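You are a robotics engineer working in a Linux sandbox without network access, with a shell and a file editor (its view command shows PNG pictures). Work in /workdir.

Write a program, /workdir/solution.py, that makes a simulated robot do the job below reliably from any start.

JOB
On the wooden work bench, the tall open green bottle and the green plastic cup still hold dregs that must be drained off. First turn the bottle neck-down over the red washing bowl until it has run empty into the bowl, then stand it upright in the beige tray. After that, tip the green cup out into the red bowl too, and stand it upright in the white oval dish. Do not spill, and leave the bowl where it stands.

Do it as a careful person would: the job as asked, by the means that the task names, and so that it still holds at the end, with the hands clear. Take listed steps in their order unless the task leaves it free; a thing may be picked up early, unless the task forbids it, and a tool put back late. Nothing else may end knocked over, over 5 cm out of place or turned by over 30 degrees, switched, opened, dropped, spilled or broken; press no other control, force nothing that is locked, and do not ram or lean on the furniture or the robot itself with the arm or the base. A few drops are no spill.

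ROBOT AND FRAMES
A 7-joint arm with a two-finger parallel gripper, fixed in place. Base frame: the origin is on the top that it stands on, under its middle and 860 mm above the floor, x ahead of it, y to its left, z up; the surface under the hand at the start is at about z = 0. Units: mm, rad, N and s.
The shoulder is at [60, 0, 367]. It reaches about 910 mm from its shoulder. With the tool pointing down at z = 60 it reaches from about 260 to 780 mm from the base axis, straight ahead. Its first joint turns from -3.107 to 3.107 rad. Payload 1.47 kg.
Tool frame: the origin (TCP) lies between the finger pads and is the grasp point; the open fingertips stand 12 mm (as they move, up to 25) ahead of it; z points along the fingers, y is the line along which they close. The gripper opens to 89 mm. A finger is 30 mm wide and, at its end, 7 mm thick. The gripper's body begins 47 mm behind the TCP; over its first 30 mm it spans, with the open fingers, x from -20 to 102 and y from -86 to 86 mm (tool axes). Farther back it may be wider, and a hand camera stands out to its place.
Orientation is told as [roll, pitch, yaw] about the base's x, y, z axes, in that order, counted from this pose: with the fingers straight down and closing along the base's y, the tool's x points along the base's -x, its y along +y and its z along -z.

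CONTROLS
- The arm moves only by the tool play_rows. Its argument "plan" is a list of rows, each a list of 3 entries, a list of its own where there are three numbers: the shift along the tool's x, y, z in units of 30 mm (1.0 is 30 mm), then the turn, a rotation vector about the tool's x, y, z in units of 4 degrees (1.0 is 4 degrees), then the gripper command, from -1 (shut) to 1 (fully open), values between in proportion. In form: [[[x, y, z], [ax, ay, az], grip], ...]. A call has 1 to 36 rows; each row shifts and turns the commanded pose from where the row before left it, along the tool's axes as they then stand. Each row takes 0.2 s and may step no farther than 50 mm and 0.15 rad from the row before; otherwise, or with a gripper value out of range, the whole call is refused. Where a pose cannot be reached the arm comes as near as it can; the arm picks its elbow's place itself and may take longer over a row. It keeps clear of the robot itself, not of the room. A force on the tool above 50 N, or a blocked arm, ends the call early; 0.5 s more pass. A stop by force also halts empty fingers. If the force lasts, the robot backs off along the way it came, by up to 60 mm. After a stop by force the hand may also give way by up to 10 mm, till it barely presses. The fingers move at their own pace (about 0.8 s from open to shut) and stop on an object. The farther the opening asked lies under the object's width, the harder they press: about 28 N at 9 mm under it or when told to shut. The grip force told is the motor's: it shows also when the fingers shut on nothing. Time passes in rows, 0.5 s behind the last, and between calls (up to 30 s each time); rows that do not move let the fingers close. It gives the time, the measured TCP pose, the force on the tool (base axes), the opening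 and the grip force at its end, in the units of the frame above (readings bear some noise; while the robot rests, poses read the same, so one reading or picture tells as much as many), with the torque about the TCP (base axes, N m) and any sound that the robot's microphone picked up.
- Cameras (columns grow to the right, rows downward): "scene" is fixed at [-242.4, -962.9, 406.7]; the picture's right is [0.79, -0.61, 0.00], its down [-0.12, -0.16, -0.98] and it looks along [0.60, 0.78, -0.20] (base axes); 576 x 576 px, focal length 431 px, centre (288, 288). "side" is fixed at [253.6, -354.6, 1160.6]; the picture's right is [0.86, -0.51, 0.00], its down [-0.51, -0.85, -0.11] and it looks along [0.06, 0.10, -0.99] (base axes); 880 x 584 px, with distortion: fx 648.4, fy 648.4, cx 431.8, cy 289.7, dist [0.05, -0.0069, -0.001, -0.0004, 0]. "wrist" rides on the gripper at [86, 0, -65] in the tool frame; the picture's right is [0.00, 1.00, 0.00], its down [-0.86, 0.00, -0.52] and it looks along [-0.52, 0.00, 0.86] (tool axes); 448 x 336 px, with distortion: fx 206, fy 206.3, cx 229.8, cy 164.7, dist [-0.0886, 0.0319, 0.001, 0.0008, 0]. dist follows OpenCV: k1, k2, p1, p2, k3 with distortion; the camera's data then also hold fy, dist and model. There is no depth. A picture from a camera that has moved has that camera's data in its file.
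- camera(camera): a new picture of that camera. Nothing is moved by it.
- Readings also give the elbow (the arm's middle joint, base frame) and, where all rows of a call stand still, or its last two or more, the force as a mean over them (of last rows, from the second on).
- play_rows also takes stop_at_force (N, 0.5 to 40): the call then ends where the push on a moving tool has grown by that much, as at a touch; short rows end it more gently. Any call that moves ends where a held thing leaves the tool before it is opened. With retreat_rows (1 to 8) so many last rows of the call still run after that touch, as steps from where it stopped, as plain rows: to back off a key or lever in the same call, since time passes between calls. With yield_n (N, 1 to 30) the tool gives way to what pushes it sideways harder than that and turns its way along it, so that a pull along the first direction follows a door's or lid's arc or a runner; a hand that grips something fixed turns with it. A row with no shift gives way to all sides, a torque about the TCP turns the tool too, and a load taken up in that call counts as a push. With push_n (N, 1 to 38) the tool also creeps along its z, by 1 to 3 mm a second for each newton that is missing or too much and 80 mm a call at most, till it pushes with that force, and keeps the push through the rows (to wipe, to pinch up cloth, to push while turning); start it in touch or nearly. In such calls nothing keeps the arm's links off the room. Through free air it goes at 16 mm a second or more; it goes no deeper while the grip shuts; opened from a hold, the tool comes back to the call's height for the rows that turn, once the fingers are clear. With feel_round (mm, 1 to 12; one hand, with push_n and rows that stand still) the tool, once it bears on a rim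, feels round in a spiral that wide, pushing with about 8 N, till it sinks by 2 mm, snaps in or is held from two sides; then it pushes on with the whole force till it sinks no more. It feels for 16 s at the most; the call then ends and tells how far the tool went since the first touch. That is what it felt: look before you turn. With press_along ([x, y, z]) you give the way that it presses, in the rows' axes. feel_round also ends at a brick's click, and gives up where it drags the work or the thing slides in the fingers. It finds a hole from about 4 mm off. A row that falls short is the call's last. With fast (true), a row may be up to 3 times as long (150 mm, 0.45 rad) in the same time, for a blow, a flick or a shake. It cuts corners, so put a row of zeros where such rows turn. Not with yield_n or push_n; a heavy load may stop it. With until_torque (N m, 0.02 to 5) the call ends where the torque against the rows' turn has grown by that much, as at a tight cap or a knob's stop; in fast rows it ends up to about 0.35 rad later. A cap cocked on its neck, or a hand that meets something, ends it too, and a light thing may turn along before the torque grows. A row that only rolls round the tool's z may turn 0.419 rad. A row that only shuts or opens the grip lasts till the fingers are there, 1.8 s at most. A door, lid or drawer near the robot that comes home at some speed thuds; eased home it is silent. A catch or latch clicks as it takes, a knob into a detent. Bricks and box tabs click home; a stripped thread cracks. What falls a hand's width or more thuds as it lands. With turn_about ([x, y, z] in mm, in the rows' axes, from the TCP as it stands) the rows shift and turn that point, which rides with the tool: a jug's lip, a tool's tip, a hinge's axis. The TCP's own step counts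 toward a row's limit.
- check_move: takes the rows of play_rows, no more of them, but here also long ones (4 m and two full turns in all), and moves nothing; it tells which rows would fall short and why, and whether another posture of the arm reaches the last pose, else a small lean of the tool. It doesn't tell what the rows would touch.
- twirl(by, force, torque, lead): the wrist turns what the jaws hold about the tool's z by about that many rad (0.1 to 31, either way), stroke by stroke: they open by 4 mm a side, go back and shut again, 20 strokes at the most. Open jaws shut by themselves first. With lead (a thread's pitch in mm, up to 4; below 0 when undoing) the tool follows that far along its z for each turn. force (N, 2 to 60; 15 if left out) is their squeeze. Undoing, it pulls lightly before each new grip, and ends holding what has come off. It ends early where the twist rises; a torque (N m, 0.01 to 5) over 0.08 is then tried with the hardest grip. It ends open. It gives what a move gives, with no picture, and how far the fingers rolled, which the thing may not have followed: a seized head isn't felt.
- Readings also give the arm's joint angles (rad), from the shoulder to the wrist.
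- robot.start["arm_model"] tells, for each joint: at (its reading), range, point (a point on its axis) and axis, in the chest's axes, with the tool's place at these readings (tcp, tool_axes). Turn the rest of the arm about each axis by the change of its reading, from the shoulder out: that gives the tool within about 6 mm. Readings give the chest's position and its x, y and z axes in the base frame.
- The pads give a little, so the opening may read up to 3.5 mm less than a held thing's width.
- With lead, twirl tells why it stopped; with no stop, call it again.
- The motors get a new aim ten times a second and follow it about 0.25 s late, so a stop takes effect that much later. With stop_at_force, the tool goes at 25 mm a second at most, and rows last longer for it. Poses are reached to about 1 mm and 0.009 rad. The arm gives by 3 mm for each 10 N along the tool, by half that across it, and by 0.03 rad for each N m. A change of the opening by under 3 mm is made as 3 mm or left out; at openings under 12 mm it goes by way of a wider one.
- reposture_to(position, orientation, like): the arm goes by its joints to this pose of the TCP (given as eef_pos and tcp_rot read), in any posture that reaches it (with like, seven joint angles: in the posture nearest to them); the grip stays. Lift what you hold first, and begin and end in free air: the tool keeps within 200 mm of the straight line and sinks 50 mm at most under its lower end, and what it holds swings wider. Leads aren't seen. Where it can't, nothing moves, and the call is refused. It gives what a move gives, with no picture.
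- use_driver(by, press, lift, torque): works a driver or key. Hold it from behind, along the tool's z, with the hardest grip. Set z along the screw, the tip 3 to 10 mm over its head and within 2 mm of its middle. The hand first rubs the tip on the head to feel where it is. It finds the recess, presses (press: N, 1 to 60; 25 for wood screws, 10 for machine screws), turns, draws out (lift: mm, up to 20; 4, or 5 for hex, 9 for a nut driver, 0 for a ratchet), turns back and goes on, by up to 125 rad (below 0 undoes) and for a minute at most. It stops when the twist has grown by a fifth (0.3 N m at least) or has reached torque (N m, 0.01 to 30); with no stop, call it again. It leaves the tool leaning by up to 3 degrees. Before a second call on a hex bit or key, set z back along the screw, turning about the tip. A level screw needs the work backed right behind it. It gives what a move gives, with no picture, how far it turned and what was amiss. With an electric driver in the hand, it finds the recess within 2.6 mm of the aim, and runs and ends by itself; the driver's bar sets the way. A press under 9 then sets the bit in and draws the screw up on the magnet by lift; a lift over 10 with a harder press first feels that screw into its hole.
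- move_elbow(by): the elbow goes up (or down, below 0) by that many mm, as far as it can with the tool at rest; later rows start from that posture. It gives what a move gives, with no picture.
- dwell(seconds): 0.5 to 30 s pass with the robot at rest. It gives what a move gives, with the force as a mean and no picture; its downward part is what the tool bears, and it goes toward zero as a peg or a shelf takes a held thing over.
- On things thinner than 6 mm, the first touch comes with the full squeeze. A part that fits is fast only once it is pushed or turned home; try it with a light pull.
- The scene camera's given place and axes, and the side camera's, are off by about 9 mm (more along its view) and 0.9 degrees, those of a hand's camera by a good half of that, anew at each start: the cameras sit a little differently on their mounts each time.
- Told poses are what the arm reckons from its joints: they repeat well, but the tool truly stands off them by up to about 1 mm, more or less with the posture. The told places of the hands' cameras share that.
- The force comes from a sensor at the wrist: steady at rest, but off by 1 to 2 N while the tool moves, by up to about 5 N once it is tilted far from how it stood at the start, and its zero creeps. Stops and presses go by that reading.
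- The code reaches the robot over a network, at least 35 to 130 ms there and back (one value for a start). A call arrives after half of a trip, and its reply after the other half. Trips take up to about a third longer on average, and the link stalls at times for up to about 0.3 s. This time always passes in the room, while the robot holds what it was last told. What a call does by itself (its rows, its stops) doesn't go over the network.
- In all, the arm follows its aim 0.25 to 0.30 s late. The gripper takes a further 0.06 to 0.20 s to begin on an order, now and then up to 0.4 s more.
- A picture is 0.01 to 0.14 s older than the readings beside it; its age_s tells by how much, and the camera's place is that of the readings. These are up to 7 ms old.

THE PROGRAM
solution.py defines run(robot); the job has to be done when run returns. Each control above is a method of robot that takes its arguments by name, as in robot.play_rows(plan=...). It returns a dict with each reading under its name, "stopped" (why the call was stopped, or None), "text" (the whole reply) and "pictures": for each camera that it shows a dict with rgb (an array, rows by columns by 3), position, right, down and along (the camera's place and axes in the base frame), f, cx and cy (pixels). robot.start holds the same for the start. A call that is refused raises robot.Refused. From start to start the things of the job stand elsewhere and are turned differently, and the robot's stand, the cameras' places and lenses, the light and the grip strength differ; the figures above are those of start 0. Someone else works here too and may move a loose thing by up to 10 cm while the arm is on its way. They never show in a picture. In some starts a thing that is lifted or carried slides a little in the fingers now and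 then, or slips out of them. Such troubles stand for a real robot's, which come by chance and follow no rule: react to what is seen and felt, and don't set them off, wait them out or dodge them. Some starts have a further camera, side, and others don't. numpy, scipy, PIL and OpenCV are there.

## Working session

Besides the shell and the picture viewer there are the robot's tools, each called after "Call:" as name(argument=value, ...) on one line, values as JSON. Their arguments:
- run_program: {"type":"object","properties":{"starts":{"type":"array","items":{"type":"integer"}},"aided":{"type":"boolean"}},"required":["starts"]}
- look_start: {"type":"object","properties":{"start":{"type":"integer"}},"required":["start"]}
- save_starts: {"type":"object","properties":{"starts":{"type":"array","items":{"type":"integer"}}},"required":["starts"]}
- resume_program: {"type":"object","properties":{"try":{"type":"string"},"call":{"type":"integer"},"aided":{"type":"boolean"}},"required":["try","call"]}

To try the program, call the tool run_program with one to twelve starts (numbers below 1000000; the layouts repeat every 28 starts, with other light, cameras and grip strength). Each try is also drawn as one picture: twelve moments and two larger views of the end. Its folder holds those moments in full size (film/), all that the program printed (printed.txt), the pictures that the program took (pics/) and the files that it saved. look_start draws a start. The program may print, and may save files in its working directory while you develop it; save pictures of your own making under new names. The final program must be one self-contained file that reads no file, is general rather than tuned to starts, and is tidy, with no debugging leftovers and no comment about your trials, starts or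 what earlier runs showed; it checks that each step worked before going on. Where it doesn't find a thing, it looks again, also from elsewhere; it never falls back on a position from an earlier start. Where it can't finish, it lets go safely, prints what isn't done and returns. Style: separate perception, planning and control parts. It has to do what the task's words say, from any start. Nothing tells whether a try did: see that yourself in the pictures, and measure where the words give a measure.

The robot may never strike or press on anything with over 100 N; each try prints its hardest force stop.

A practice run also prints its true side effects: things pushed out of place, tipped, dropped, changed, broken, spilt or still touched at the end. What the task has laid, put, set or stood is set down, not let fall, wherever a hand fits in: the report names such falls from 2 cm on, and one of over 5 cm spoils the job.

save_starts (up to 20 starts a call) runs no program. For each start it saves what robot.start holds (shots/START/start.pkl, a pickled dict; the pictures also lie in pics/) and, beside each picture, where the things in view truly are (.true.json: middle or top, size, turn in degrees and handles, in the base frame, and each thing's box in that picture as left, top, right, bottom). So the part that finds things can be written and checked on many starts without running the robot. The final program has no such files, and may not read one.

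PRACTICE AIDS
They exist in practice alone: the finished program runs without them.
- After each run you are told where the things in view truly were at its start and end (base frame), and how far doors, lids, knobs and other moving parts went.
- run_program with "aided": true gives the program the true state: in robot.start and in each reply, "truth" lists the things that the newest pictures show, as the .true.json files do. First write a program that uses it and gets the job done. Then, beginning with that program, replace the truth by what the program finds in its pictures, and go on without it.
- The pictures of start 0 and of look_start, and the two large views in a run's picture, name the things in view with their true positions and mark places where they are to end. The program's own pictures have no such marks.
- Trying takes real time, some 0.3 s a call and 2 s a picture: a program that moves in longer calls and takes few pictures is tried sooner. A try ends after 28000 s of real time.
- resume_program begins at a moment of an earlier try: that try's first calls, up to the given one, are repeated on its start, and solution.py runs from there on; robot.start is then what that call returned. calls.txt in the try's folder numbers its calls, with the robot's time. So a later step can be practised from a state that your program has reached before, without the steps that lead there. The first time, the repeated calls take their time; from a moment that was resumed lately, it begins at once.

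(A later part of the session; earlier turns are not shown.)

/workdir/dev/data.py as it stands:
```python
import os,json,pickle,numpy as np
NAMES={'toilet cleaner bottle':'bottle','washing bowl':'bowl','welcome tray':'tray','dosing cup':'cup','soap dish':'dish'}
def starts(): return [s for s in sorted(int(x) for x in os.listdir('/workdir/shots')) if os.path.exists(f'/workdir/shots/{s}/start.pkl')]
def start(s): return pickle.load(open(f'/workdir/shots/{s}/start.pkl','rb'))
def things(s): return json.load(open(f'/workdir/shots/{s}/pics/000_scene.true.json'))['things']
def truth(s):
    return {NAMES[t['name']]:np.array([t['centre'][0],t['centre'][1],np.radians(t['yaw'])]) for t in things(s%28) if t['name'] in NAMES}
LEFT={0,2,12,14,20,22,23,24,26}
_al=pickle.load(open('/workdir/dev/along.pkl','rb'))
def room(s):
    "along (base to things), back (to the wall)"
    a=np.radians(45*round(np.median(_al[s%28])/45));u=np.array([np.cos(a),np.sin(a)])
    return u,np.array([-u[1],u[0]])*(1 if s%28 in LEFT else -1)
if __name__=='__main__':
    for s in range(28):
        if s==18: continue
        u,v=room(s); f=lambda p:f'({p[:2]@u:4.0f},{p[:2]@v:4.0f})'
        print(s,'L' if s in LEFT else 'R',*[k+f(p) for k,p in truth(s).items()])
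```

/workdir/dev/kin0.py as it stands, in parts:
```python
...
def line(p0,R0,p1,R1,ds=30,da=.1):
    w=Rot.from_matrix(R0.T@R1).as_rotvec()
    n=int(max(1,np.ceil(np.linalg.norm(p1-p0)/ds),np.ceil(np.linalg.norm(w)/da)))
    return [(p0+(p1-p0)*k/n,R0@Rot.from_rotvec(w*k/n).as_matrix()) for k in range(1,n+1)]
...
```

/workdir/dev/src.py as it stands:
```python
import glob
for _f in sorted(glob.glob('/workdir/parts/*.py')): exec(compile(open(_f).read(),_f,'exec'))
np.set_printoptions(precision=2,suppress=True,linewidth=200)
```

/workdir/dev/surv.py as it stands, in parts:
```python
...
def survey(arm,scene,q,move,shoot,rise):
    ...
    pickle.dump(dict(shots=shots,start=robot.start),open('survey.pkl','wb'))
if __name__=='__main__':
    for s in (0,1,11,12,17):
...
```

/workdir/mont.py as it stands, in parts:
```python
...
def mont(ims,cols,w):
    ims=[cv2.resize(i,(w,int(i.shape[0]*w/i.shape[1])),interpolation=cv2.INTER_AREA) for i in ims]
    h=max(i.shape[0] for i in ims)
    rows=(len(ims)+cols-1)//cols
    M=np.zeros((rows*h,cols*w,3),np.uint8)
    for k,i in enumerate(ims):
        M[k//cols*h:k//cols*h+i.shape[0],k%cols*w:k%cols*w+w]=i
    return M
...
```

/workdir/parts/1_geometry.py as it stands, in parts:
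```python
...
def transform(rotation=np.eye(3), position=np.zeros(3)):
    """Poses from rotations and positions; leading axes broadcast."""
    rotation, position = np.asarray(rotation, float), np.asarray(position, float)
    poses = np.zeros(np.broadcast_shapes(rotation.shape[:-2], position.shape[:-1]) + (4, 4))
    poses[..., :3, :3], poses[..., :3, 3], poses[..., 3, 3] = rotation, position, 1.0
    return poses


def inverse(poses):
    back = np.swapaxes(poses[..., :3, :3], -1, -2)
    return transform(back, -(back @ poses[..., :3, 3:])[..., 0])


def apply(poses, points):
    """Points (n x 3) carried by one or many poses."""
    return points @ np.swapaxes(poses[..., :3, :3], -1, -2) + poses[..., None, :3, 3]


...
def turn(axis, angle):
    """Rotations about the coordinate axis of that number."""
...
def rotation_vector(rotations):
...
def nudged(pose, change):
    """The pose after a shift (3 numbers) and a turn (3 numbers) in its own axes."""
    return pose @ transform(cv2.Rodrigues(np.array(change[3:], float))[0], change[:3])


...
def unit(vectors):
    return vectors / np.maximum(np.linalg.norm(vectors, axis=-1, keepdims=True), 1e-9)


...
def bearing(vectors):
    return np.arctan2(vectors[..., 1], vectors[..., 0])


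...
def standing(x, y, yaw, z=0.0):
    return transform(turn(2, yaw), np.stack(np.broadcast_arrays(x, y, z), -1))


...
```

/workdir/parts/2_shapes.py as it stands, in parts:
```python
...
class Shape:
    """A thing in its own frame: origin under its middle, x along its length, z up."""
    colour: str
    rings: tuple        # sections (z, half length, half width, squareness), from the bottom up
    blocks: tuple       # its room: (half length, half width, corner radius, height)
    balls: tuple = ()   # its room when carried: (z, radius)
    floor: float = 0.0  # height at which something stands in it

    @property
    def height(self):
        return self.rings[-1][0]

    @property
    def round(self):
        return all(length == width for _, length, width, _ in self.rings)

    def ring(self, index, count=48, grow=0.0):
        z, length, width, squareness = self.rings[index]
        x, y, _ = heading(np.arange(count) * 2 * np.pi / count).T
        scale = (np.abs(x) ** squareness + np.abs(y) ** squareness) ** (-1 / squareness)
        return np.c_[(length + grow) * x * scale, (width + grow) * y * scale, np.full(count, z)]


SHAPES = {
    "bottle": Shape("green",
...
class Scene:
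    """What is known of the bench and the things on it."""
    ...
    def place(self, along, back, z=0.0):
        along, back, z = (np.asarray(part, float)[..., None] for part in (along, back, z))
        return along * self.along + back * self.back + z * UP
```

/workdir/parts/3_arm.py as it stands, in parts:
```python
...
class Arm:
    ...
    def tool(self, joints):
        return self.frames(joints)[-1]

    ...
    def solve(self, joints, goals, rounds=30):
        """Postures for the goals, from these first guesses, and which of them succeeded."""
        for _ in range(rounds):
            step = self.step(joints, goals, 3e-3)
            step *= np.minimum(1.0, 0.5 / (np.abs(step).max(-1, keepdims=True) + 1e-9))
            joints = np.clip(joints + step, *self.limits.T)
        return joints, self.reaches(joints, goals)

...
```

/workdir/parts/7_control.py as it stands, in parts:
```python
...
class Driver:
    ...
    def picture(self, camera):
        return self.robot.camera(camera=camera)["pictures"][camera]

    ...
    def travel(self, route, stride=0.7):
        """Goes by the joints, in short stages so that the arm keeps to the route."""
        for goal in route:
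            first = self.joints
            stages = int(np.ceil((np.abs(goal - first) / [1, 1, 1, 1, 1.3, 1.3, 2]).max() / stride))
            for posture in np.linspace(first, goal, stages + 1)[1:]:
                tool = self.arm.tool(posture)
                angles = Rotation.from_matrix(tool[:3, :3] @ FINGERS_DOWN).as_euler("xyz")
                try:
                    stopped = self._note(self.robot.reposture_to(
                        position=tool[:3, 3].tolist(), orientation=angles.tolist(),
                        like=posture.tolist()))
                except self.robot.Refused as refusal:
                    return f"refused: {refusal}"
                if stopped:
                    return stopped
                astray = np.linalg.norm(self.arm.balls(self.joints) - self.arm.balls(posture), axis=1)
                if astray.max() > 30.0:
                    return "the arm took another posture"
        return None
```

View /workdir/v/a.png

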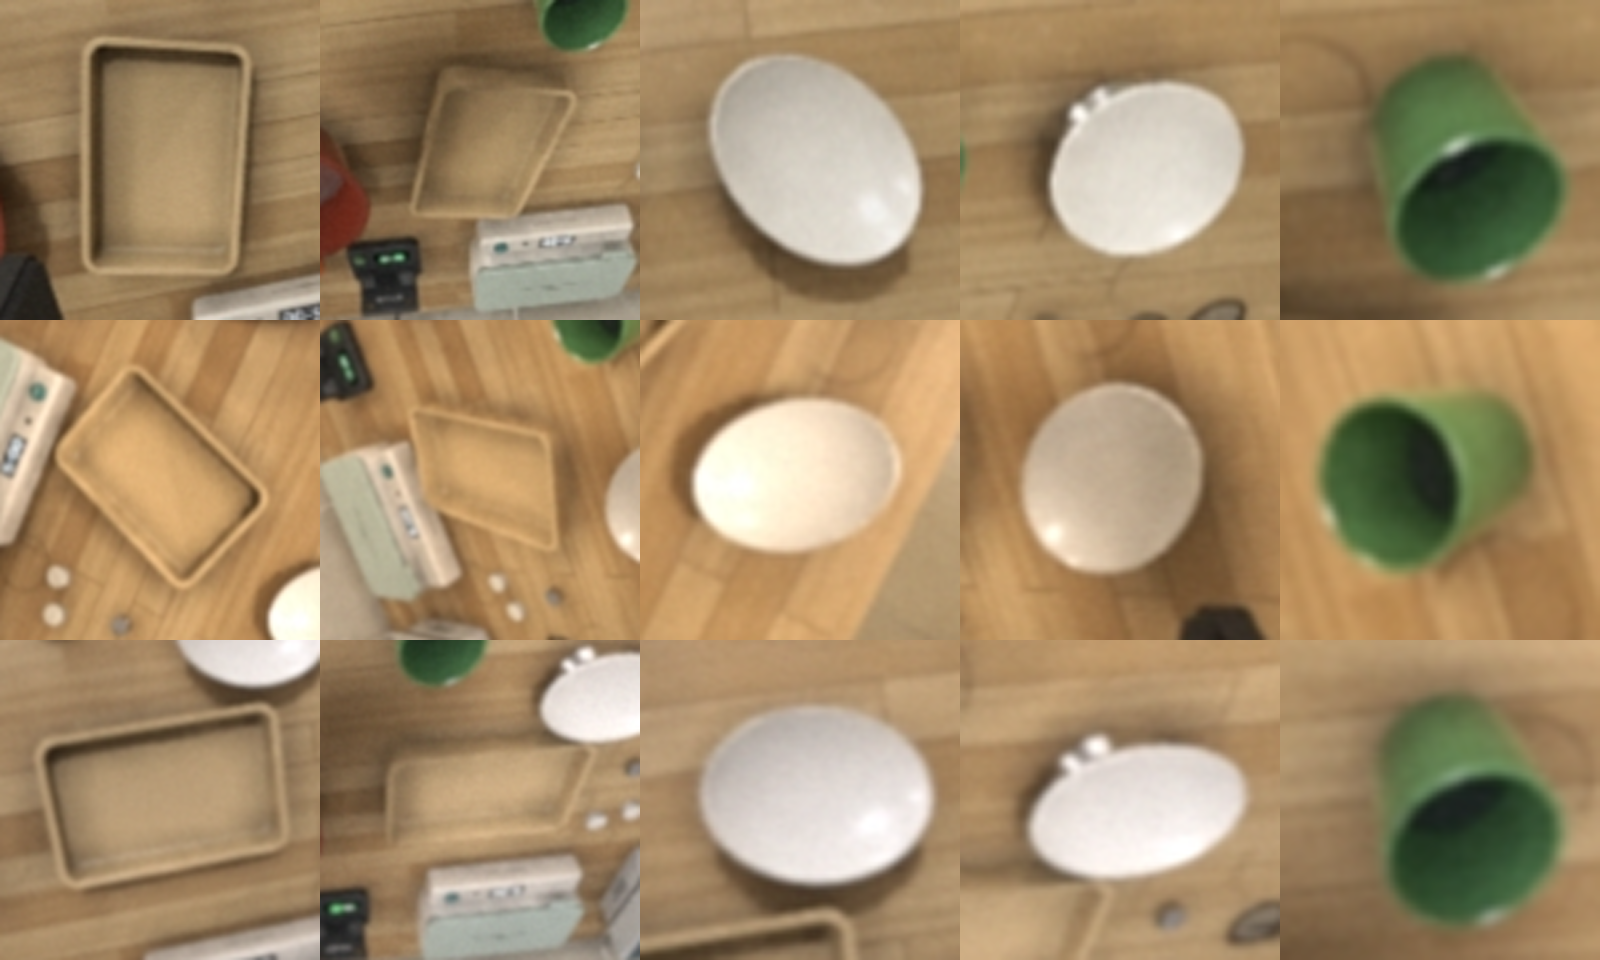

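```bash
cd /workdir; python - <<'E'
import re
s=open('parts/2_shapes.py').read()
s=s.replace('''    blocks: tuple       # its room: (half length, half width, corner radius, height)
''','''    probes: tuple       # where its colour is to be seen or not: (ring, growth, weight)
    blocks: tuple       # its room: (half length, half width, corner radius, height)
''').replace('''    floor: float = 0.0  # height at which something stands in it
''','''    floor: float = 0.0  # height at which something stands in it
    waists: tuple = ()  # rings that part it into convex pieces
''')
a=s.index('SHAPES = {');b=s.index('TALLEST')
s=s[:a]+'''    def pieces(self):
        """Points on each of its convex pieces."""
        cuts = (0, *self.waists, len(self.rings) - 1)
        return [np.concatenate([self.ring(index) for index in range(first, last + 1)])
                for first, last in itertools.pairwise(cuts)]


SHAPES = {
    "bowl": Shape("red", rings=((0, 85, 85, 2), (76, 116, 116, 2), (81, 116, 116, 2)),
                  probes=((2, -12, 1.0), (2, 14, -0.6)), blocks=((117, 117, 117, 82),)),
    "bottle": Shape("green",
                    rings=((0, 40, 31, 2.6), (6, 44, 35, 2.6), (168, 44, 35, 2.6), (185, 41, 33, 2.5),
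                           (210, 31, 27, 2.3), (235, 19, 19, 2), (243, 16, 16, 2), (263, 16, 16, 2)),
                    probes=((1, -12, 0.3), (3, -12, 0.3), (4, -10, 0.2), (6, -8, 0.2)),
                    blocks=((45, 36, 25, 200), (34, 30, 28, 232), (19, 19, 19, 264)),
                    balls=((25, 48), (65, 46), (105, 46), (145, 46), (180, 44), (215, 33), (248, 23)),
                    waists=(6,)),
    "cup": Shape("green", rings=((0, 27, 27, 2), (70, 35.5, 35.5, 2)),
                 probes=((0, -5, 0.4), (1, -5, 0.6), (1, 14, -0.5)),
                 blocks=((36, 36, 36, 71),), balls=((21, 35), (52, 40))),
    "dish": Shape("white", rings=((30, 30, 20, 2), (53, 70, 48, 2)),
                  probes=((1, -8, 0.7), (1, -30, 0.3), (1, 10, -0.9)),
                  blocks=((71, 49, 45, 54),), floor=33.0),
    "tray": Shape("rim", rings=((0, 101, 61, 14), (35, 107, 67, 14)),
                  probes=((1, 0, 1.3), (1, -20, -0.8)), blocks=((111, 71, 15, 36),), floor=5.0),
}
'''+s[b:]
s=s.replace('''np.full(count, z)]


    def pieces''','''np.full(count, z)]

    def pieces''')
open('parts/2_shapes.py','w').write(s)
E
cat > parts/4_perception.py <<'E'
# ======================================================================================
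# Perception
# ======================================================================================

CAMERAS = ("wrist", "scene", "side")
WOOD = np.array([0.19, -0.33, 4.9])  # log red / green, log blue / green, log brightness
BALL = 1.08 * unit(np.array([way for way in itertools.product((-1, 0, 1), repeat=3) if any(way)]))


def ramp(value, low, high):
    return np.clip((value - low) / (high - low), 0.0, 1.0)


def sample(image, pixels, outside=0.0):
    """Values of an image at pixel places (rows x columns x 2)."""
    pixels = np.clip(pixels, -100, 5000).astype(np.float32)
    return cv2.remap(image, pixels[..., 0], pixels[..., 1], cv2.INTER_LINEAR,
                     borderValue=(outside,) * 3)


def corners(xs, ys, zs):
    return np.array(list(itertools.product(xs, ys, zs)), float)


class View:
    """One picture, freed of its lens distortion, and where the robot itself is in it."""

    def __init__(self, camera, picture, body):
        self.camera, self.body = camera, body
        axes = np.array([picture[name] for name in ("right", "down", "along")], float).T
        self.told = transform(Rotation.from_matrix(axes).as_matrix(), picture["position"])
        self.pose = self.told
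        self.focal = np.array([picture["f"], picture.get("fy", picture["f"])], float)
        self.centre = np.array([picture["cx"], picture["cy"]], float) - 0.5
        lens = np.r_[np.c_[np.diag(self.focal), self.centre], [UP]]
        rgb = np.asarray(picture["rgb"], np.float32)
        self.size = rgb.shape[1::-1]
        maps = cv2.initUndistortRectifyMap(lens, np.array(picture.get("dist", [0.0] * 5), float),
                                           None, lens, self.size, cv2.CV_32FC1)
        self.rgb = cv2.remap(rgb, *maps, cv2.INTER_CUBIC, borderMode=cv2.BORDER_REPLICATE).clip(0, 255)
        self.blank = ((np.minimum(*maps) < 1) | (maps[0] > self.size[0] - 2)
                      | (maps[1] > self.size[1] - (16 if camera == "wrist" else 2)))
        logs = np.log(cv2.GaussianBlur(self.rgb, (0, 0), 0.6) + 4.0)
        self.tones = np.dstack([logs[..., 0] - logs[..., 1], logs[..., 2] - logs[..., 1], logs.mean(-1)])
        self.rate_colours(WOOD)

    def rate_colours(self, wood):
        """Rates every pixel for each colour, given how the bench's wood comes out."""
        red, blue, light = np.moveaxis(self.tones - wood + [*WOOD[:2], 0.0], -1, 0).astype(np.float32)
        woody = (ramp(red, 0.07, 0.12) * ramp(red, 0.45, 0.35) * ramp(red - blue, 0.3, 0.38)
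                 * ramp(blue, -0.85, -0.7) * ramp(blue + red, 0.1, 0.0) * ramp(light, -1.7, -1.3))
        ridge = cv2.morphologyEx(light, cv2.MORPH_TOPHAT, np.ones((7, 7), np.uint8))
        self.colours = {
            "wood": woody,
            "rim": ramp(ridge, 0.04, 0.14) * woody,
            "green": ramp(red, 0.02, -0.15) * ramp(blue, -0.08, -0.22),
            "red": ramp(red, 0.35, 0.55) * ramp(blue, -0.75, -0.55),
            "white": (ramp(red - blue, 0.32, 0.16) * ramp(red, -0.12, -0.04) * ramp(light, -0.6, -0.2)),
        }

    def project(self, points):
        """Pixel places and depths of points."""
        local = (points - self.pose[:3, 3]) @ self.pose[:3, :3]
        depth = local[..., 2]
        pixels = local[..., :2] / np.maximum(depth, 1.0)[..., None] * self.focal + self.centre
        return np.where(depth[..., None] > 1.0, pixels, -1e4), depth

    def depth_map(self, pieces, margin=2):
        """Rough depth of the nearest of these convex pieces at each pixel."""
        depths = np.full(self.size[::-1], 1e5, np.float32)
        drawn = [self.project(piece) for piece in pieces]
        for pixels, depth in sorted(drawn, key=lambda part: -part[1].mean()):
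            if (depth > 5.0).sum() >= 3:
                hull = cv2.convexHull(np.clip(pixels[depth > 5.0], -9e3, 9e3).round().astype(np.int32))
                cv2.fillConvexPoly(depths, hull, float(max(depth.mean(), 1.0)))
        depths[self.blank] = 0.0
        return cv2.erode(depths, np.ones((2 * margin + 1,) * 2, np.uint8))

    def look_up(self, image, points, cover):
        """Values at points (rows x columns x 3), and whether nothing in `cover` hides them."""
        pixels, depth = self.project(points)
        return sample(image, pixels), sample(cover, pixels) > np.maximum(depth - 15.0, 1.0)

    def line_bearings(self):
        """How much straight edge runs each way (in degrees, 0 to 179), if taken to be level."""
        grey = self.rgb.mean(-1).astype(np.uint8)
        lines = cv2.createLineSegmentDetector().detect(grey)[0].reshape(-1, 2, 2)
        rays = np.dstack([(lines - self.centre) / self.focal, np.ones((len(lines), 2))])
        planes = np.cross(rays[:, 0], rays[:, 1]) @ self.pose[:3, :3].T
        lengths, slant = np.linalg.norm(planes, axis=1), np.abs(unit(planes)[:, 2])
        degrees = np.degrees(bearing(planes) + np.pi / 2).round().astype(int) % 180
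        counts = np.bincount(degrees, lengths * ((slant > 0.1) & (slant < 0.97) & (lengths > 0.04)), 180)
        return ndimage.gaussian_filter1d(counts, 1.5, mode="wrap")


def robot_pieces(arm, joints, opening, from_hand):
    """Convex pieces that cover the robot, as the hand's camera or another one sees it."""
    pieces = [corners(*PLATE.T)]
    pieces += [corners((x - r, x + r), (y - r, y + r), (z, z + 100))
               for x, y, r, top in (COLUMN, MAST) for z in np.arange(100, top, 100)]
    pieces += [centre + radius * BALL for centre, radius, link in
               zip(arm.balls(joints), arm.radii, arm.links) if link < (6 if from_hand else HAND + 1)]
    if from_hand:
        half = opening / 2
        for side in (-1, 1):
            finger = np.r_[corners((-18, 18), (half - 3, half + 12), (25 - 0.11 * opening,)),
                           corners((-19, 19), (half - 3, half + 26), (-25,))]
            knuckle = corners((-24, 24), (half - 12, 88), (-22, -60))
            pieces += [apply(arm.tool(joints), piece * [1, side, 1]) for piece in (finger, knuckle)]
    return pieces


def outline(view, shape, pose):
    """Points on a thing's outline (in its own frame) and the outward directions in the picture."""
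    points, normals = [], []
    pieces = [shape.ring(-1)] if shape.colour == "rim" else shape.pieces()
    hulls = []
    for piece in pieces:
        pixels, depth = view.project(apply(pose, piece))
        piece, pixels = piece[depth > 20.0], pixels[depth > 20.0]
        if len(piece) < 12:
            continue
        order = cv2.convexHull(pixels.astype(np.float32), returnPoints=False)[:, 0]
        order = np.r_[order, order[0]]
        steps = np.diff(pixels[order], axis=0)
        length = np.r_[0.0, np.cumsum(np.linalg.norm(steps, axis=1) + 1e-9)]
        stops = np.arange(1.0, length[-1], max(3.0, length[-1] / 140))
        points.append(np.stack([np.interp(stops, length, part) for part in piece[order].T], -1))
        normals.append(unit(steps[np.searchsorted(length, stops) - 1] @ [[0, -1], [1, 0]]))
        hulls.append((pixels[order[:-1]], unit(steps @ [[0, -1], [1, 0]])))
    points, normals = np.concatenate(points + [np.zeros((0, 3))]), np.concatenate(normals + [np.zeros((0, 2))])
    pixels = view.project(apply(pose, points))[0]
    outer = np.ones(len(points), bool)
    for starts, sides in hulls:
        outer &= (pixels @ sides.T - (starts * sides).sum(-1)).max(-1) > -0.05
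    return points[outer], normals[outer]


@dataclass
class Edges:
    """Where the edges of one thing were found in one view."""
    points: np.ndarray    # in the thing's frame
    normals: np.ndarray
    pixels: np.ndarray
    strength: np.ndarray  # 0 where no edge was found


def find_edges(view, name, pose, cover, reach):
    """Seeks the thing's edges across its expected outline, up to `reach` mm from it."""
    shape = SHAPES[name]
    points, normals = outline(view, shape, pose)
    pixels, depth = view.project(apply(pose, points))
    if len(points):
        seen = sample(cover, pixels[None])[0] > depth - 15.0
        points, normals, pixels, depth = points[seen], normals[seen], pixels[seen], depth[seen]
    if not len(points):
        return Edges(points, normals, pixels, depth)
    scale = view.focal[0] / np.median(depth)
    span = float(np.clip(reach * scale, 2.0, 40.0))
    offsets = np.arange(-np.ceil(span) - 5, np.ceil(span) + 5.1, 0.5)
    lines = pixels[:, None] + offsets[:, None] * normals[:, None]
    hidden = ndimage.maximum_filter1d(sample(cover, lines) < depth[:, None] - 15.0, 5, axis=1)
    if shape.colour == "rim":
        light = sample(view.tones, lines)[..., 2]
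        width = int(np.clip(12.0 * scale, 4, 10))
        sharp = light - 0.5 * (np.roll(light, width, 1) + np.roll(light, -width, 1))
        sharp = np.minimum(sharp, 2.5 * (light - np.maximum(np.roll(light, width, 1),
                                                            np.roll(light, -width, 1))) + 0.04)
        strength = ramp(sharp, 0.02, 0.08) * sample(view.colours["wood"], lines)
    else:
        colour = sample(view.colours[shape.colour], lines)
        if name == "bottle":
            label = (points[:, 2:] > 25) & (points[:, 2:] < 165)
            colour = np.maximum(colour, label * sample(view.colours["white"], lines))
        mean = ndimage.uniform_filter1d(colour, 5, axis=1)
        strength = ramp(np.roll(mean, 4, 1) - np.roll(mean, -4, 1), 0.15, 0.55)
        rgb = sample(view.rgb, lines)
        sharp = np.linalg.norm(np.roll(rgb, 1, 1) - np.roll(rgb, -1, 1), axis=-1)
    strength = strength * ~hidden * (np.abs(offsets) <= span)
    peaks = (sharp >= np.roll(sharp, 1, 1)) & (sharp > np.roll(sharp, -1, 1))
    merit = peaks * strength * np.sqrt(np.abs(sharp)) * np.exp(-0.8 * (offsets / span) ** 2)
    rows, best = np.arange(len(points)), np.clip(merit.argmax(1), 1, len(offsets) - 2)
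    before, at, after = (sharp[rows, best + step] for step in (-1, 0, 1))
    fine = np.clip(0.5 * (after - before) / np.maximum(2 * at - before - after, 1e-6), -1, 1)
    return Edges(points, normals, pixels + (offsets[best] + 0.5 * fine)[:, None] * normals,
                 (peaks * strength)[rows, best])


@dataclass
class Belief:
    """Poses of the things, mounting errors of the cameras, and their joint uncertainty."""
    poses: dict
    covariance: np.ndarray

    KEYS = CAMERAS + tuple(SHAPES)

    @classmethod
    def slot(cls, key):
        return slice(6 * cls.KEYS.index(key), 6 * cls.KEYS.index(key) + 6)

    @classmethod
    def initial(cls):
        belief = cls({}, np.eye(6 * len(cls.KEYS)))
        for camera in CAMERAS:
            scale = 0.55 if camera == "wrist" else 1.0
            belief = belief.assuming(camera, np.eye(4), scale * np.array([6, 6, 9, 0.011, 0.011, 0.011]))
        return belief

    def assuming(self, key, pose, spread):
        """The same belief, but for a fresh guess at one pose (spread: per axis, or a covariance)."""
        covariance, slot = self.covariance.copy(), self.slot(key)
        covariance[slot], covariance[:, slot] = 0.0, 0.0
        covariance[slot, slot] = np.diag(np.square(spread)) if np.ndim(spread) == 1 else spread
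        return Belief({**self.poses, key: pose}, covariance)

    def without(self, name):
        poses = {key: pose for key, pose in self.poses.items() if key != name}
        return Belief(poses, self.assuming(name, None, np.ones(6)).covariance)

    def aim(self, views):
        for view in views:
            view.pose = view.told @ self.poses[view.camera]

    def cover(self, view, but=None):
        """Depth map of all that may hide a thing."""
        return view.depth_map(view.body + [
            apply(self.poses[name], piece) for name in SHAPES if name in self.poses and name != but
            for piece in SHAPES[name].pieces()])

    def fitted(self, views, names, reaches):
        """The belief after matching outlines, and for each thing (share matched, points seen)."""
        self.aim(views)
        covers = {(view, name): self.cover(view, name) for view in views for name in names}
        prior, change = np.linalg.inv(self.covariance), np.zeros(len(self.covariance))
        belief = self
        for reach in reaches:
            edges = {(view, name): find_edges(view, name, belief.poses[name], cover, reach)
                     for (view, name), cover in covers.items()}
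            for slack in (reach / 2, reach / 4, reach / 8):
                weight, pull, tally = belief._evidence(edges, slack)
                change = change + np.linalg.solve(prior + weight, pull - prior @ change)
                belief = Belief({key: nudged(pose, change[self.slot(key)])
                                 for key, pose in self.poses.items()}, np.linalg.inv(prior + weight))
                belief.aim(views)
        return belief, {name: (tally[name][0] / max(tally[name][1], 1), tally[name][1]) for name in names}

    def _evidence(self, edges, slack):
        """Normal equations for moving the outlines onto the edges."""
        weight, pull = np.zeros_like(self.covariance), np.zeros(len(self.covariance))
        tally = {name: np.zeros(2) for _, name in edges}
        for (view, name), found in edges.items():
            if not len(found.points):
                continue
            placed = inverse(view.pose) @ self.poses[name]
            local = apply(placed, found.points)
            depth = np.maximum(local[:, 2:], 10.0)
            miss = ((found.pixels - view.centre - local[:, :2] / depth * view.focal) * found.normals).sum(1)
            across = found.normals * view.focal / depth
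            slope = np.c_[across, -(across * local[:, :2]).sum(1) / depth[:, 0]]
            own = slope @ placed[:3, :3]
            rows = np.zeros((len(miss), len(pull)))
            rows[:, self.slot(view.camera)] = -np.c_[slope, np.cross(local, slope)]
            rows[:, self.slot(name)] = np.c_[own, np.cross(found.points, own)]
            scale = view.focal[0] / depth[:, 0]
            noise = np.hypot(0.4, scale * (2.0 if name == "tray" else 0.5))
            agreement = found.strength / (1 + (miss / (1.5 * noise + slack * scale)) ** 2) ** 2
            trust = agreement / noise ** 2 * min(0.5, 20.0 / len(miss))
            weight += rows.T @ (rows * trust[:, None])
            pull += rows.T @ (miss * trust)
            tally[name] += (found.strength * (np.abs(miss) < 1.0 + 1.5 * noise)).sum(), len(miss)
        return weight, pull, tally


def candidates(views, belief, name, middle, radius, count=3, cell=4.0):
    """Standing poses near a place at which the views show the thing's colour in its shape."""
    shape = SHAPES[name]
    belief.aim(views)
    axis = np.arange(-radius - 130.0, radius + 131.0, cell)
    xs, ys = np.meshgrid(middle[0] + axis, middle[1] + axis)
    covers = [belief.cover(view, name) for view in views]
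    yaws = [0.0] if shape.round or name == "bottle" else np.arange(0, np.pi, np.pi / 30)
    scores, levels = np.zeros((len(yaws),) + xs.shape, np.float32), {}
    for index, grow, weight in shape.probes:
        if index not in levels:
            points = np.dstack([xs, ys, np.full(xs.shape, shape.rings[index][0] + middle[2])])
            total, seen = 0.0, 0.3
            for view, cover in zip(views, covers):
                value, visible = view.look_up(view.colours[shape.colour], points, cover)
                total, seen = total + value * visible, seen + visible
            levels[index] = cv2.GaussianBlur((total / seen).astype(np.float32), (0, 0), 0.7)
        for score, yaw in zip(scores, yaws):
            ring = (shape.ring(index, 120, grow) @ turn(2, yaw).T / cell).round().astype(int)
            half = np.abs(ring[:, :2]).max()
            kernel = np.zeros((2 * half + 1,) * 2, np.float32)
            np.add.at(kernel, (half + ring[:, 1], half + ring[:, 0]), weight / len(ring))
            score += cv2.filter2D(levels[index], -1, kernel, borderType=cv2.BORDER_CONSTANT)
    best, poses = scores.max(0) * (np.hypot(xs - middle[0], ys - middle[1]) < radius), []
    while len(poses) < count and best.max() > 0.12:
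        at = np.unravel_index(best.argmax(), best.shape)
        poses.append(standing(xs[at], ys[at], yaws[scores[:, at[0], at[1]].argmax()], middle[2]))
        best[np.hypot(xs - xs[at], ys - ys[at]) < 45.0] = 0.0
    return poses
E
cat > dev/pdev.py <<'E'
from src import *
import data,pickle,time,glob,sys
sys.path.insert(0,'/workdir');from mont import mont
def surveys():
    return {int(f.split('start')[1].split('/')[0]):f for f in sorted(glob.glob('/workdir/runs/*/survey.pkl'))}
def load(s):
    d=pickle.load(open(surveys()[s],'rb'));arm=Arm(d['start'])
    return d,arm,[View(h['cam'],h['pic'],robot_pieces(arm,h['q'],88.8,h['cam']=='wrist')) for h in d['shots']]
def true_poses(s): return {n:standing(*p) for n,p in data.truth(s).items()}
def true_scene(s):
    u,v=data.room(s);return Scene(np.r_[u,0],np.r_[v,0],true_poses(s))
def wood_of(view,scene):
    a,b=np.meshgrid(np.arange(150,950,10.),np.arange(-50,200,10.))
    t,vis=view.look_up(view.tones,scene.place(a,b),view.depth_map(view.body));t=t[vis]
    t=t[(t[:,0]>0.05)&(t[:,0]<0.42)&(t[:,1]<-0.12)&(t[:,1]>-0.75)]
    return np.median(t,0) if len(t)>60 else WOOD
def draw(view,belief,k=2,reach=4,names=None):
    belief.aim([view]);im=cv2.resize(view.rgb.astype(np.uint8)[...,::-1],None,fx=k,fy=k,interpolation=cv2.INTER_CUBIC)
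    m=cv2.resize((view.depth_map(view.body)<1e4).astype(np.uint8),None,fx=k,fy=k,interpolation=cv2.INTER_NEAREST)
    cv2.drawContours(im,cv2.findContours(m,cv2.RETR_LIST,cv2.CHAIN_APPROX_NONE)[0],-1,(255,128,0))
    P=lambda p:tuple(((p+.5)*k-.5).round().astype(int).tolist())
    for n in names or SHAPES:
        if n not in belief.poses: continue
        e=find_edges(view,n,belief.poses[n],belief.cover(view,n),reach)
        for p,q,st in zip(view.project(apply(belief.poses[n],e.points))[0],e.pixels,e.strength):
            cv2.circle(im,P(p),1,(255,0,255) if st<.5 else (255,255,0),-1)
            if st>=.5: cv2.line(im,P(p),P(q),(0,0,255))
    return im
E
cat > dev/t.py <<'E'
from pdev import *
ims=[]
for s in (20,49):
    d,arm,V=load(s);sc=true_scene(s)
    for v in V: w=wood_of(v,sc);v.rate_colours(w);print(v.camera,w,end=';')
    b=Belief.initial()
    for n,p in sc.things.items(): b=b.assuming(n,p,[.5,.5,.1,1e-3,1e-3,.01])
    t=time.time();b,m=b.fitted(V,list(SHAPES),(25,12,6,4));print(time.time()-t,m)
    for c in CAMERAS: print(c,b.poses[c][:3,3],np.degrees(rotation_vector(b.poses[c][:3,:3])),np.sqrt(np.diag(b.covariance)[b.slot(c)]))
    ims+=[draw(V[k],b) for k in (3,4,5)]
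cv2.imwrite('/workdir/v/a.png',mont([ims[i] for i in (0,3,1,4,2,5)],2,896))
E
cd dev; python t.py
```

```text
scene [ 0.21 -0.4   4.91];wrist [ 0.24 -0.36  5.03];side [ 0.25 -0.41  4.84];wrist [ 0.25 -0.41  4.94];wrist [ 0.25 -0.4   5.  ];wrist [ 0.25 -0.42  4.95];wrist [ 0.24 -0.4   5.01];scene [ 0.21 -0.4   4.9 ];0.2358243465423584 {'bowl': (np.float64(0.8192602224161846), np.float64(659.0)), 'bottle': (np.float64(0.6030627182371104), np.float64(377.0)), 'cup': (np.float64(0.8086638229181153), np.float64(323.0)), 'dish': (np.float64(0.9336851976462961), np.float64(363.0)), 'tray': (np.float64(0.8382853848280621), np.float64(653.0))}
wrist [1.54 1.04 0.88] [-0.39  0.13  0.15] [0.83 0.6  0.47 0.   0.   0.  ]
scene [-20.76   5.19 -24.12] [ 0.63  0.4  -0.12] [1.8  1.38 0.83 0.   0.   0.  ]
side [-0.17 -2.99  4.66] [-0.07 -0.89 -0.2 ] [2.92 4.16 0.96 0.   0.   0.  ]
scene [ 0.2  -0.33  4.88];wrist [ 0.2  -0.32  4.81];side [ 0.17 -0.26  4.89];wrist [ 0.19 -0.29  4.94];wrist [ 0.19 -0.28  4.89];wrist [ 0.21 -0.32  4.84];wrist [ 0.18 -0.27  5.01];scene [ 0.2  -0.32  4.89];0.24947786331176758 {'bowl': (np.float64(0.8532822526346041), np.float64(762.0)), 'bottle': (np.float64(0.5485991311168797), np.float64(749.0)), 'cup': (np.float64(0.8373660845634264), np.float64(390.0)), 'dish': (np.float64(0.9398008362339462), np.float64(423.0)), 'tray': (np.float64(0.7321942647298177), np.float64(693.0))}
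wrist [-2.17  3.73 -8.04] [-0.01 -0.44 -0.15] [0.6  0.62 0.29 0.   0.   0.  ]
scene [-6.6   0.28  7.45] [-0.82  0.25  0.18] [1.6  1.29 0.99 0.   0.   0.  ]
side [ 1.67 -2.06  6.94] [ 0.58 -0.69 -0.2 ] [3.43 3.69 1.02 0.   0.   0.  ]
```

View /workdir/v/a.png

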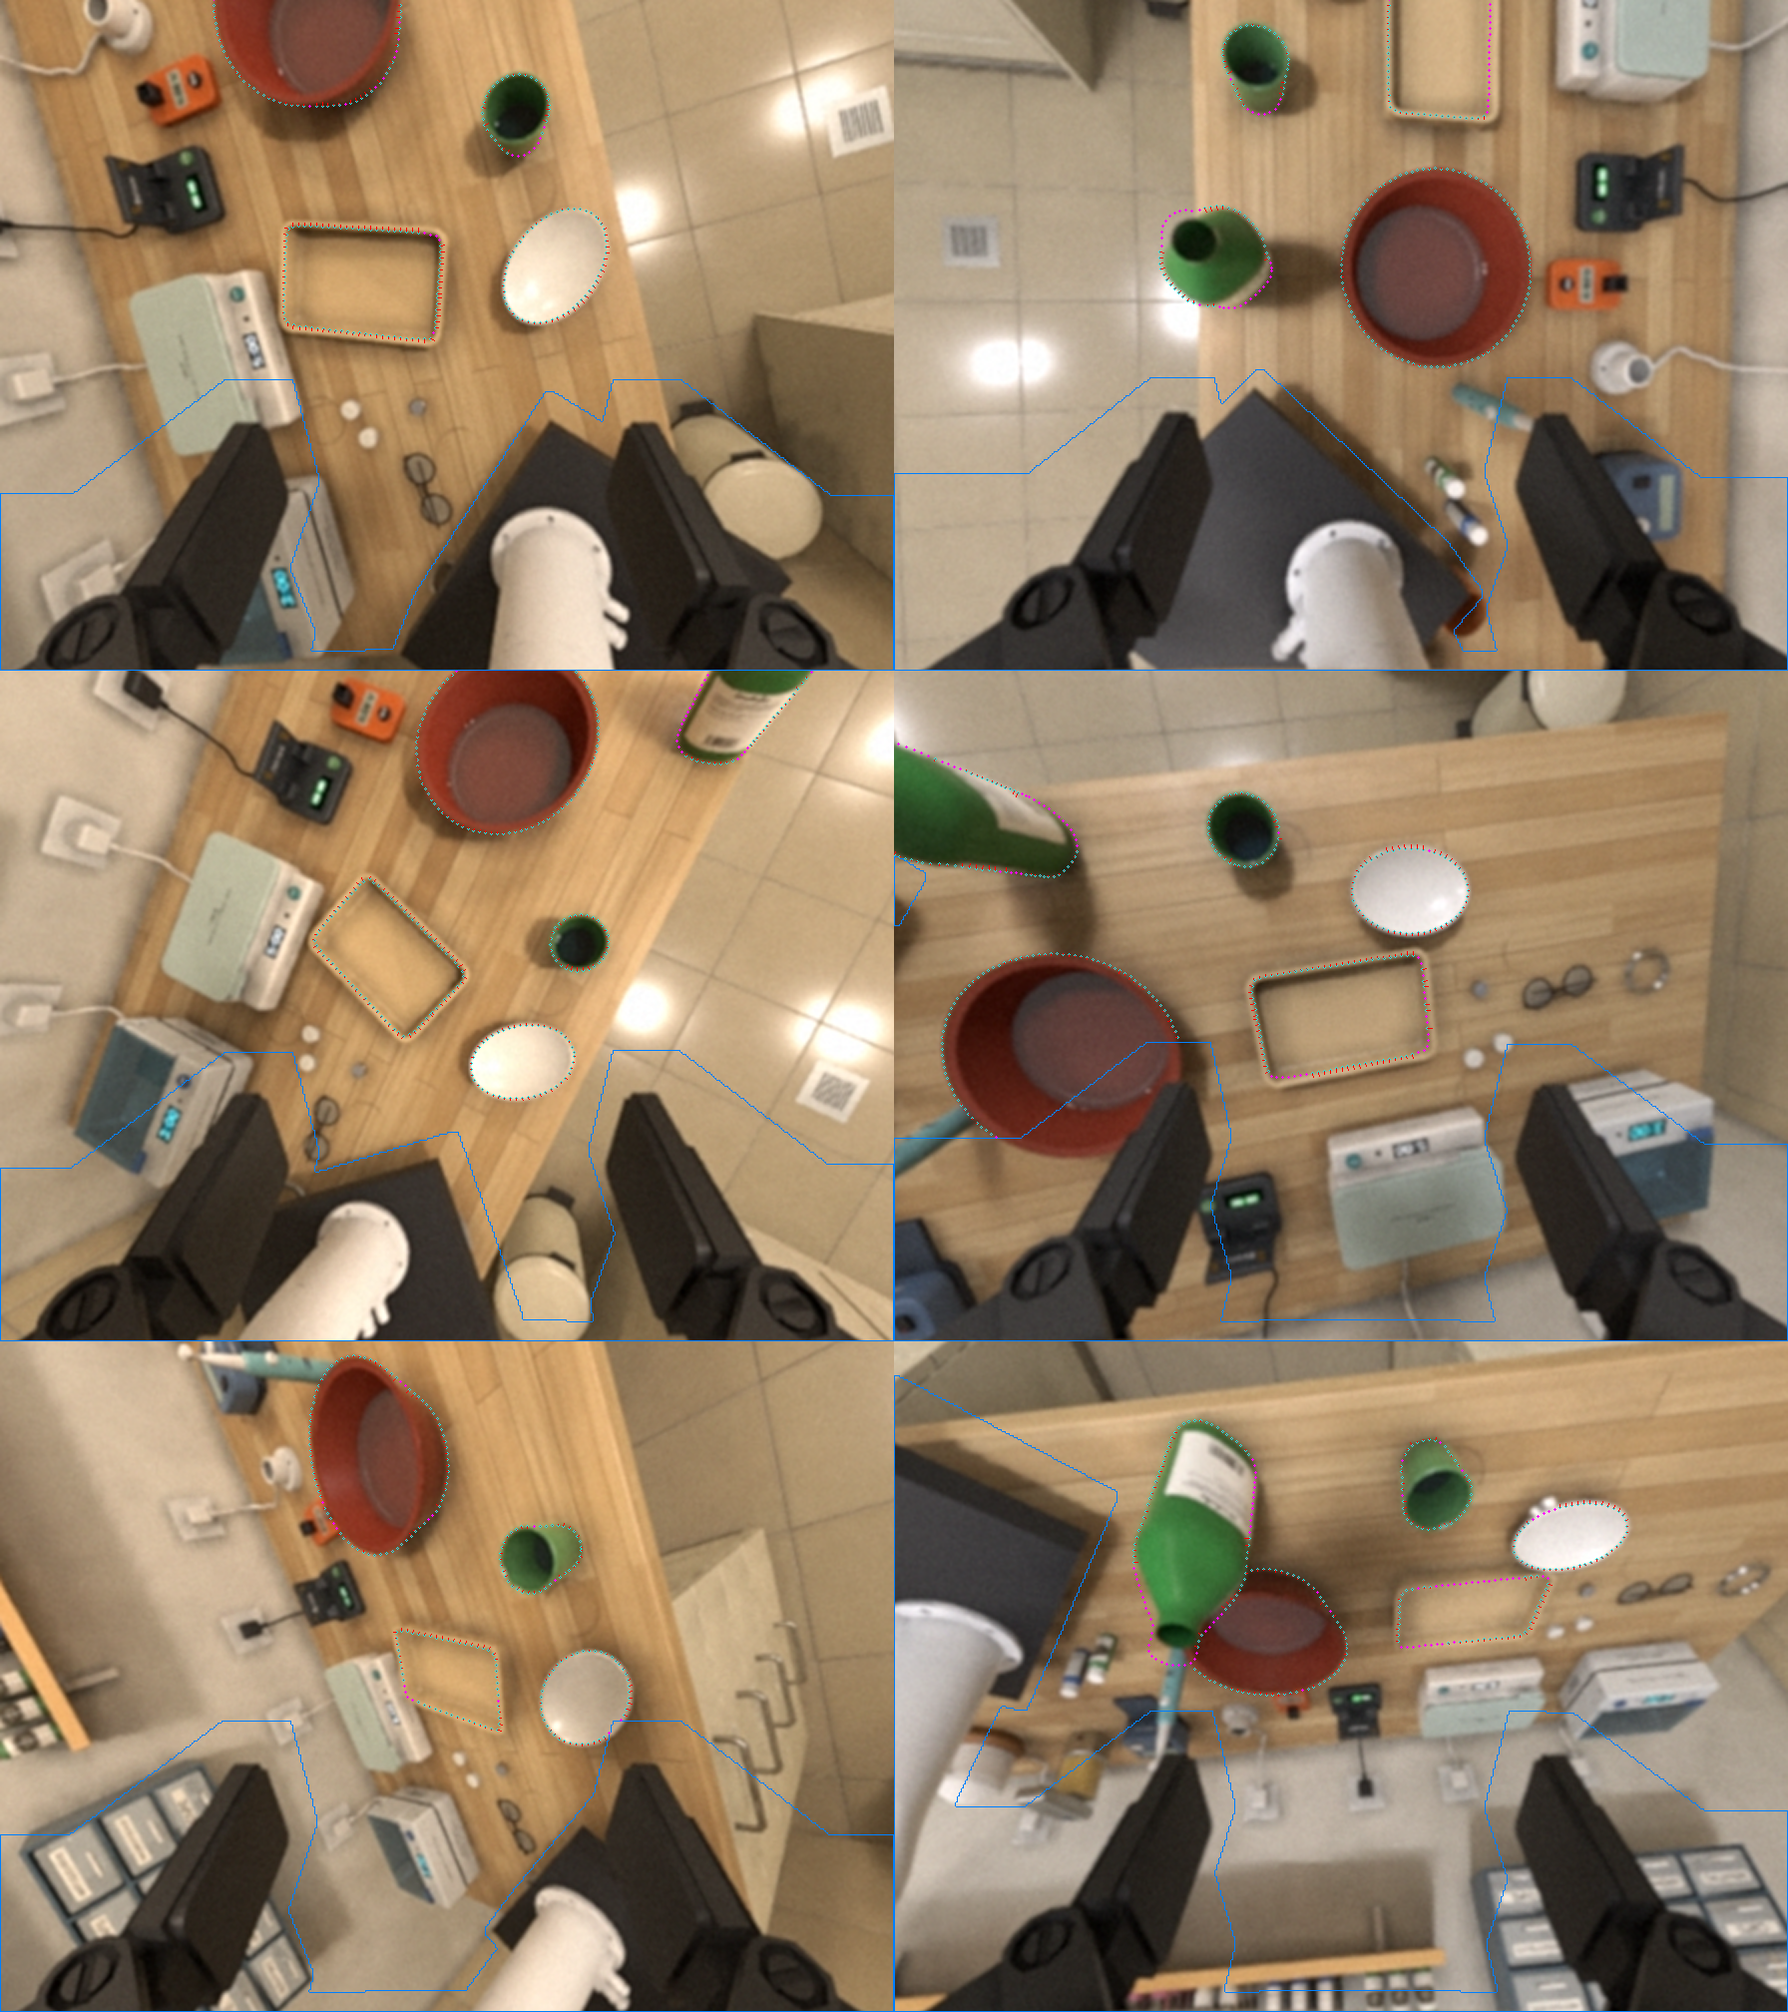

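```bash
cd /workdir/dev; cat > shapefit.py <<'E'
from pdev import *
def build(n,p):
    if n=='bowl': r=((0,p[0],p[0],2),(p[3],p[1],p[1],2),(p[2],p[1],p[1],2))
    if n=='cup': r=((0,p[0],p[0],2),(p[2],p[1],p[1],2))
    if n=='dish': r=((30,30,20,2),(p[2],p[0],p[1],p[3]))
    if n=='tray': r=((0,101,61,14),(p[2],p[0],p[1],14))
    if n=='bottle':
        a,b,k,a1,b1,a2,b2,a3,b3,zw,rn,zt,z0,k2=p
        r=((0,a-3,b-3,k),(5,a,b,k),(z0,a,b,k),(180,a1,b1,k),(200,a2,b2,k2),(218,a3,b3,2.1),(zw,rn,rn,2),(zt,rn,rn,2))
    return replace(SHAPES[n],rings=r)
P=dict(bowl=[85,116,81,76],cup=[27,35.5,70],dish=[70,48,53,2],tray=[111,71,35],bottle=[44,35,2.6,41,33,33,28,23,21,235,15,248,160,2.3])
def sd(view,shape,pose,pix):
    out=np.full(len(pix),1e3)
    for piece in [shape.ring(-1)] if shape.colour=='rim' else shape.pieces():
        px,dep=view.project(apply(pose,piece));px=px[dep>20]
        h=px[cv2.convexHull(px.astype(np.float32),returnPoints=False)[:,0]];sides=unit((np.roll(h,-1,0)-h)@[[0,-1],[1,0]])
        out=np.minimum(out,(pix@sides.T-(h*sides).sum(-1)).max(-1))
    return out
if __name__=='__main__':
  D=[]
  for s in surveys():
    d,arm,V=load(s);sc=true_scene(s)
    for v in V: v.rate_colours(wood_of(v,sc))
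    D.append((s,V,sc))
  for it in range(5):
    for n in P: SHAPES[n]=build(n,P[n])
    E={n:[] for n in P};M=[];C=[]
    for s,V,sc in D:
        b=Belief.initial()
        for n,p in sc.things.items(): b=b.assuming(n,p,[.4,.4,.1,1e-3,1e-3,.006])
        b,m=b.fitted(V,list(SHAPES),(25,12,6,4));M.append([m[n][0] for n in P]);C.append([b.poses[c][:3,3] for c in CAMERAS])
        for v in V:
            for n in P:
                e=find_edges(v,n,b.poses[n],b.cover(v,n),10 if it<3 else 5);g=e.strength>.5
                if g.sum()>5 and v.camera=='wrist': E[n].append((v,b.poses[n],e.pixels[g]))
    print(np.mean(M,0),np.mean(C,0).ravel(),np.std(C,0).ravel())
    for n in P:
        p0=np.array(P[n],float)
        f=lambda p:np.concatenate([sd(v,build(n,p),po,px) for v,po,px in E[n]]+[(p-p0)*.3])
        r=optimize.least_squares(f,p0,loss='cauchy',f_scale=.6,diff_step=2e-3,max_nfev=12);P[n]=r.x;print('  ',n,r.x,np.median(np.abs(r.fun)).round(2))
E
time python shapefit.py | tail -14
```

```text
   tray [110.78  70.83  35.25] 0.29
   bottle [ 42.88  33.94   2.69  37.92  29.25  28.07  23.02  19.21  18.36 227.52  14.53 245.53 165.91   1.24] 0.41
[0.94 0.85 0.97 0.94 0.81] [-1.6   0.33 -0.64 -1.15  2.74  1.31 -0.94 -0.23 -0.74] [ 2.35  3.44  4.24  6.02  5.16 10.59  2.27  3.24  8.12]
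   bowl [ 81.25 115.88  79.27  79.25] 0.24
   cup [27.09 33.19 71.14] 0.35
   dish [70.45 50.84 51.32  2.01] 0.22
   tray [110.75  70.82  35.05] 0.29
   bottle [ 42.93  34.04   2.69  37.81  29.2   27.68  23.02  18.7   18.3  227.19  14.51 245.24 165.13   1.24] 0.39
[0.94 0.85 0.97 0.94 0.81] [-1.61  0.2  -0.41 -0.98  2.93  1.6  -1.06 -0.07 -0.26] [ 2.41  3.47  4.2   5.87  5.11 10.6   2.3   3.32  8.08]
   bowl [ 81.34 115.84  79.13  79.06] 0.23
   cup [27.13 33.13 71.07] 0.35
   dish [70.43 50.83 51.15  2.  ] 0.22
   tray [110.74  70.82  34.85] 0.29
   bottle [ 42.96  34.11   2.68  37.71  29.08  27.68  23.02  18.92  18.23 227.13  14.47 245.09 164.75   1.24] 0.38/workdir/parts/2_shapes.py:27: RuntimeWarning: divide by zero encountered in power
  scale = (np.abs(x) ** squareness + np.abs(y) ** squareness) ** (-1 / squareness)
/workdir/parts/2_shapes.py:28: RuntimeWarning: invalid value encountered in multiply
  return np.c_[(length + grow) * x * scale, (width + grow) * y * scale, np.full(count, z)]

real	0m29.224s
user	0m32.848s
sys	0m0.652s
```

```bash
cd /workdir/dev; sed -i 's/(200,a2,b2,k2)/(200,a2,b2,2.4)/; s/bottle=\[44.*\])/bottle=[43,34,2.68,37.7,29,28,23,19,18,227,14.5,245,165,2.3])/' shapefit.py; python shapefit.py | tail -6
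cd ..; python - <<'E'
s=open('parts/4_perception.py').read()
a=s.index('            finger = np.r_[');b=s.index('            pieces += [apply(arm.tool')
s=s[:a]+'''            finger = np.r_[corners((-16, 17), (half - 2, half + 10), (27 - 0.146 * opening,)),
                           corners((-16, 17), (half - 2, half + 18), (-28,))]
            knuckle = corners((-16, 20), (half - 2, 0.5 * half + 55), (-30, -60))
'''+s[b:]
open('parts/4_perception.py','w').write(s)
E
```

```text
[0.94 0.85 0.97 0.95 0.81] [-1.58  0.09 -0.2  -1.17  3.1   1.91 -0.95 -0.13  0.11] [ 2.42  3.48  4.2   5.92  5.16 10.66  2.47  3.44  8.09]
   bowl [ 81.39 115.82  79.    78.94] 0.23
   cup [27.15 33.14 70.94] 0.35
   dish [70.41 50.81 51.    2.01] 0.22
   tray [110.73  70.83  34.67] 0.29
   bottle [ 42.96  34.08   2.67  37.52  29.04  27.57  23.34  18.67  18.16 227.2   14.46 244.97 164.9    2.3 ] 0.38
```

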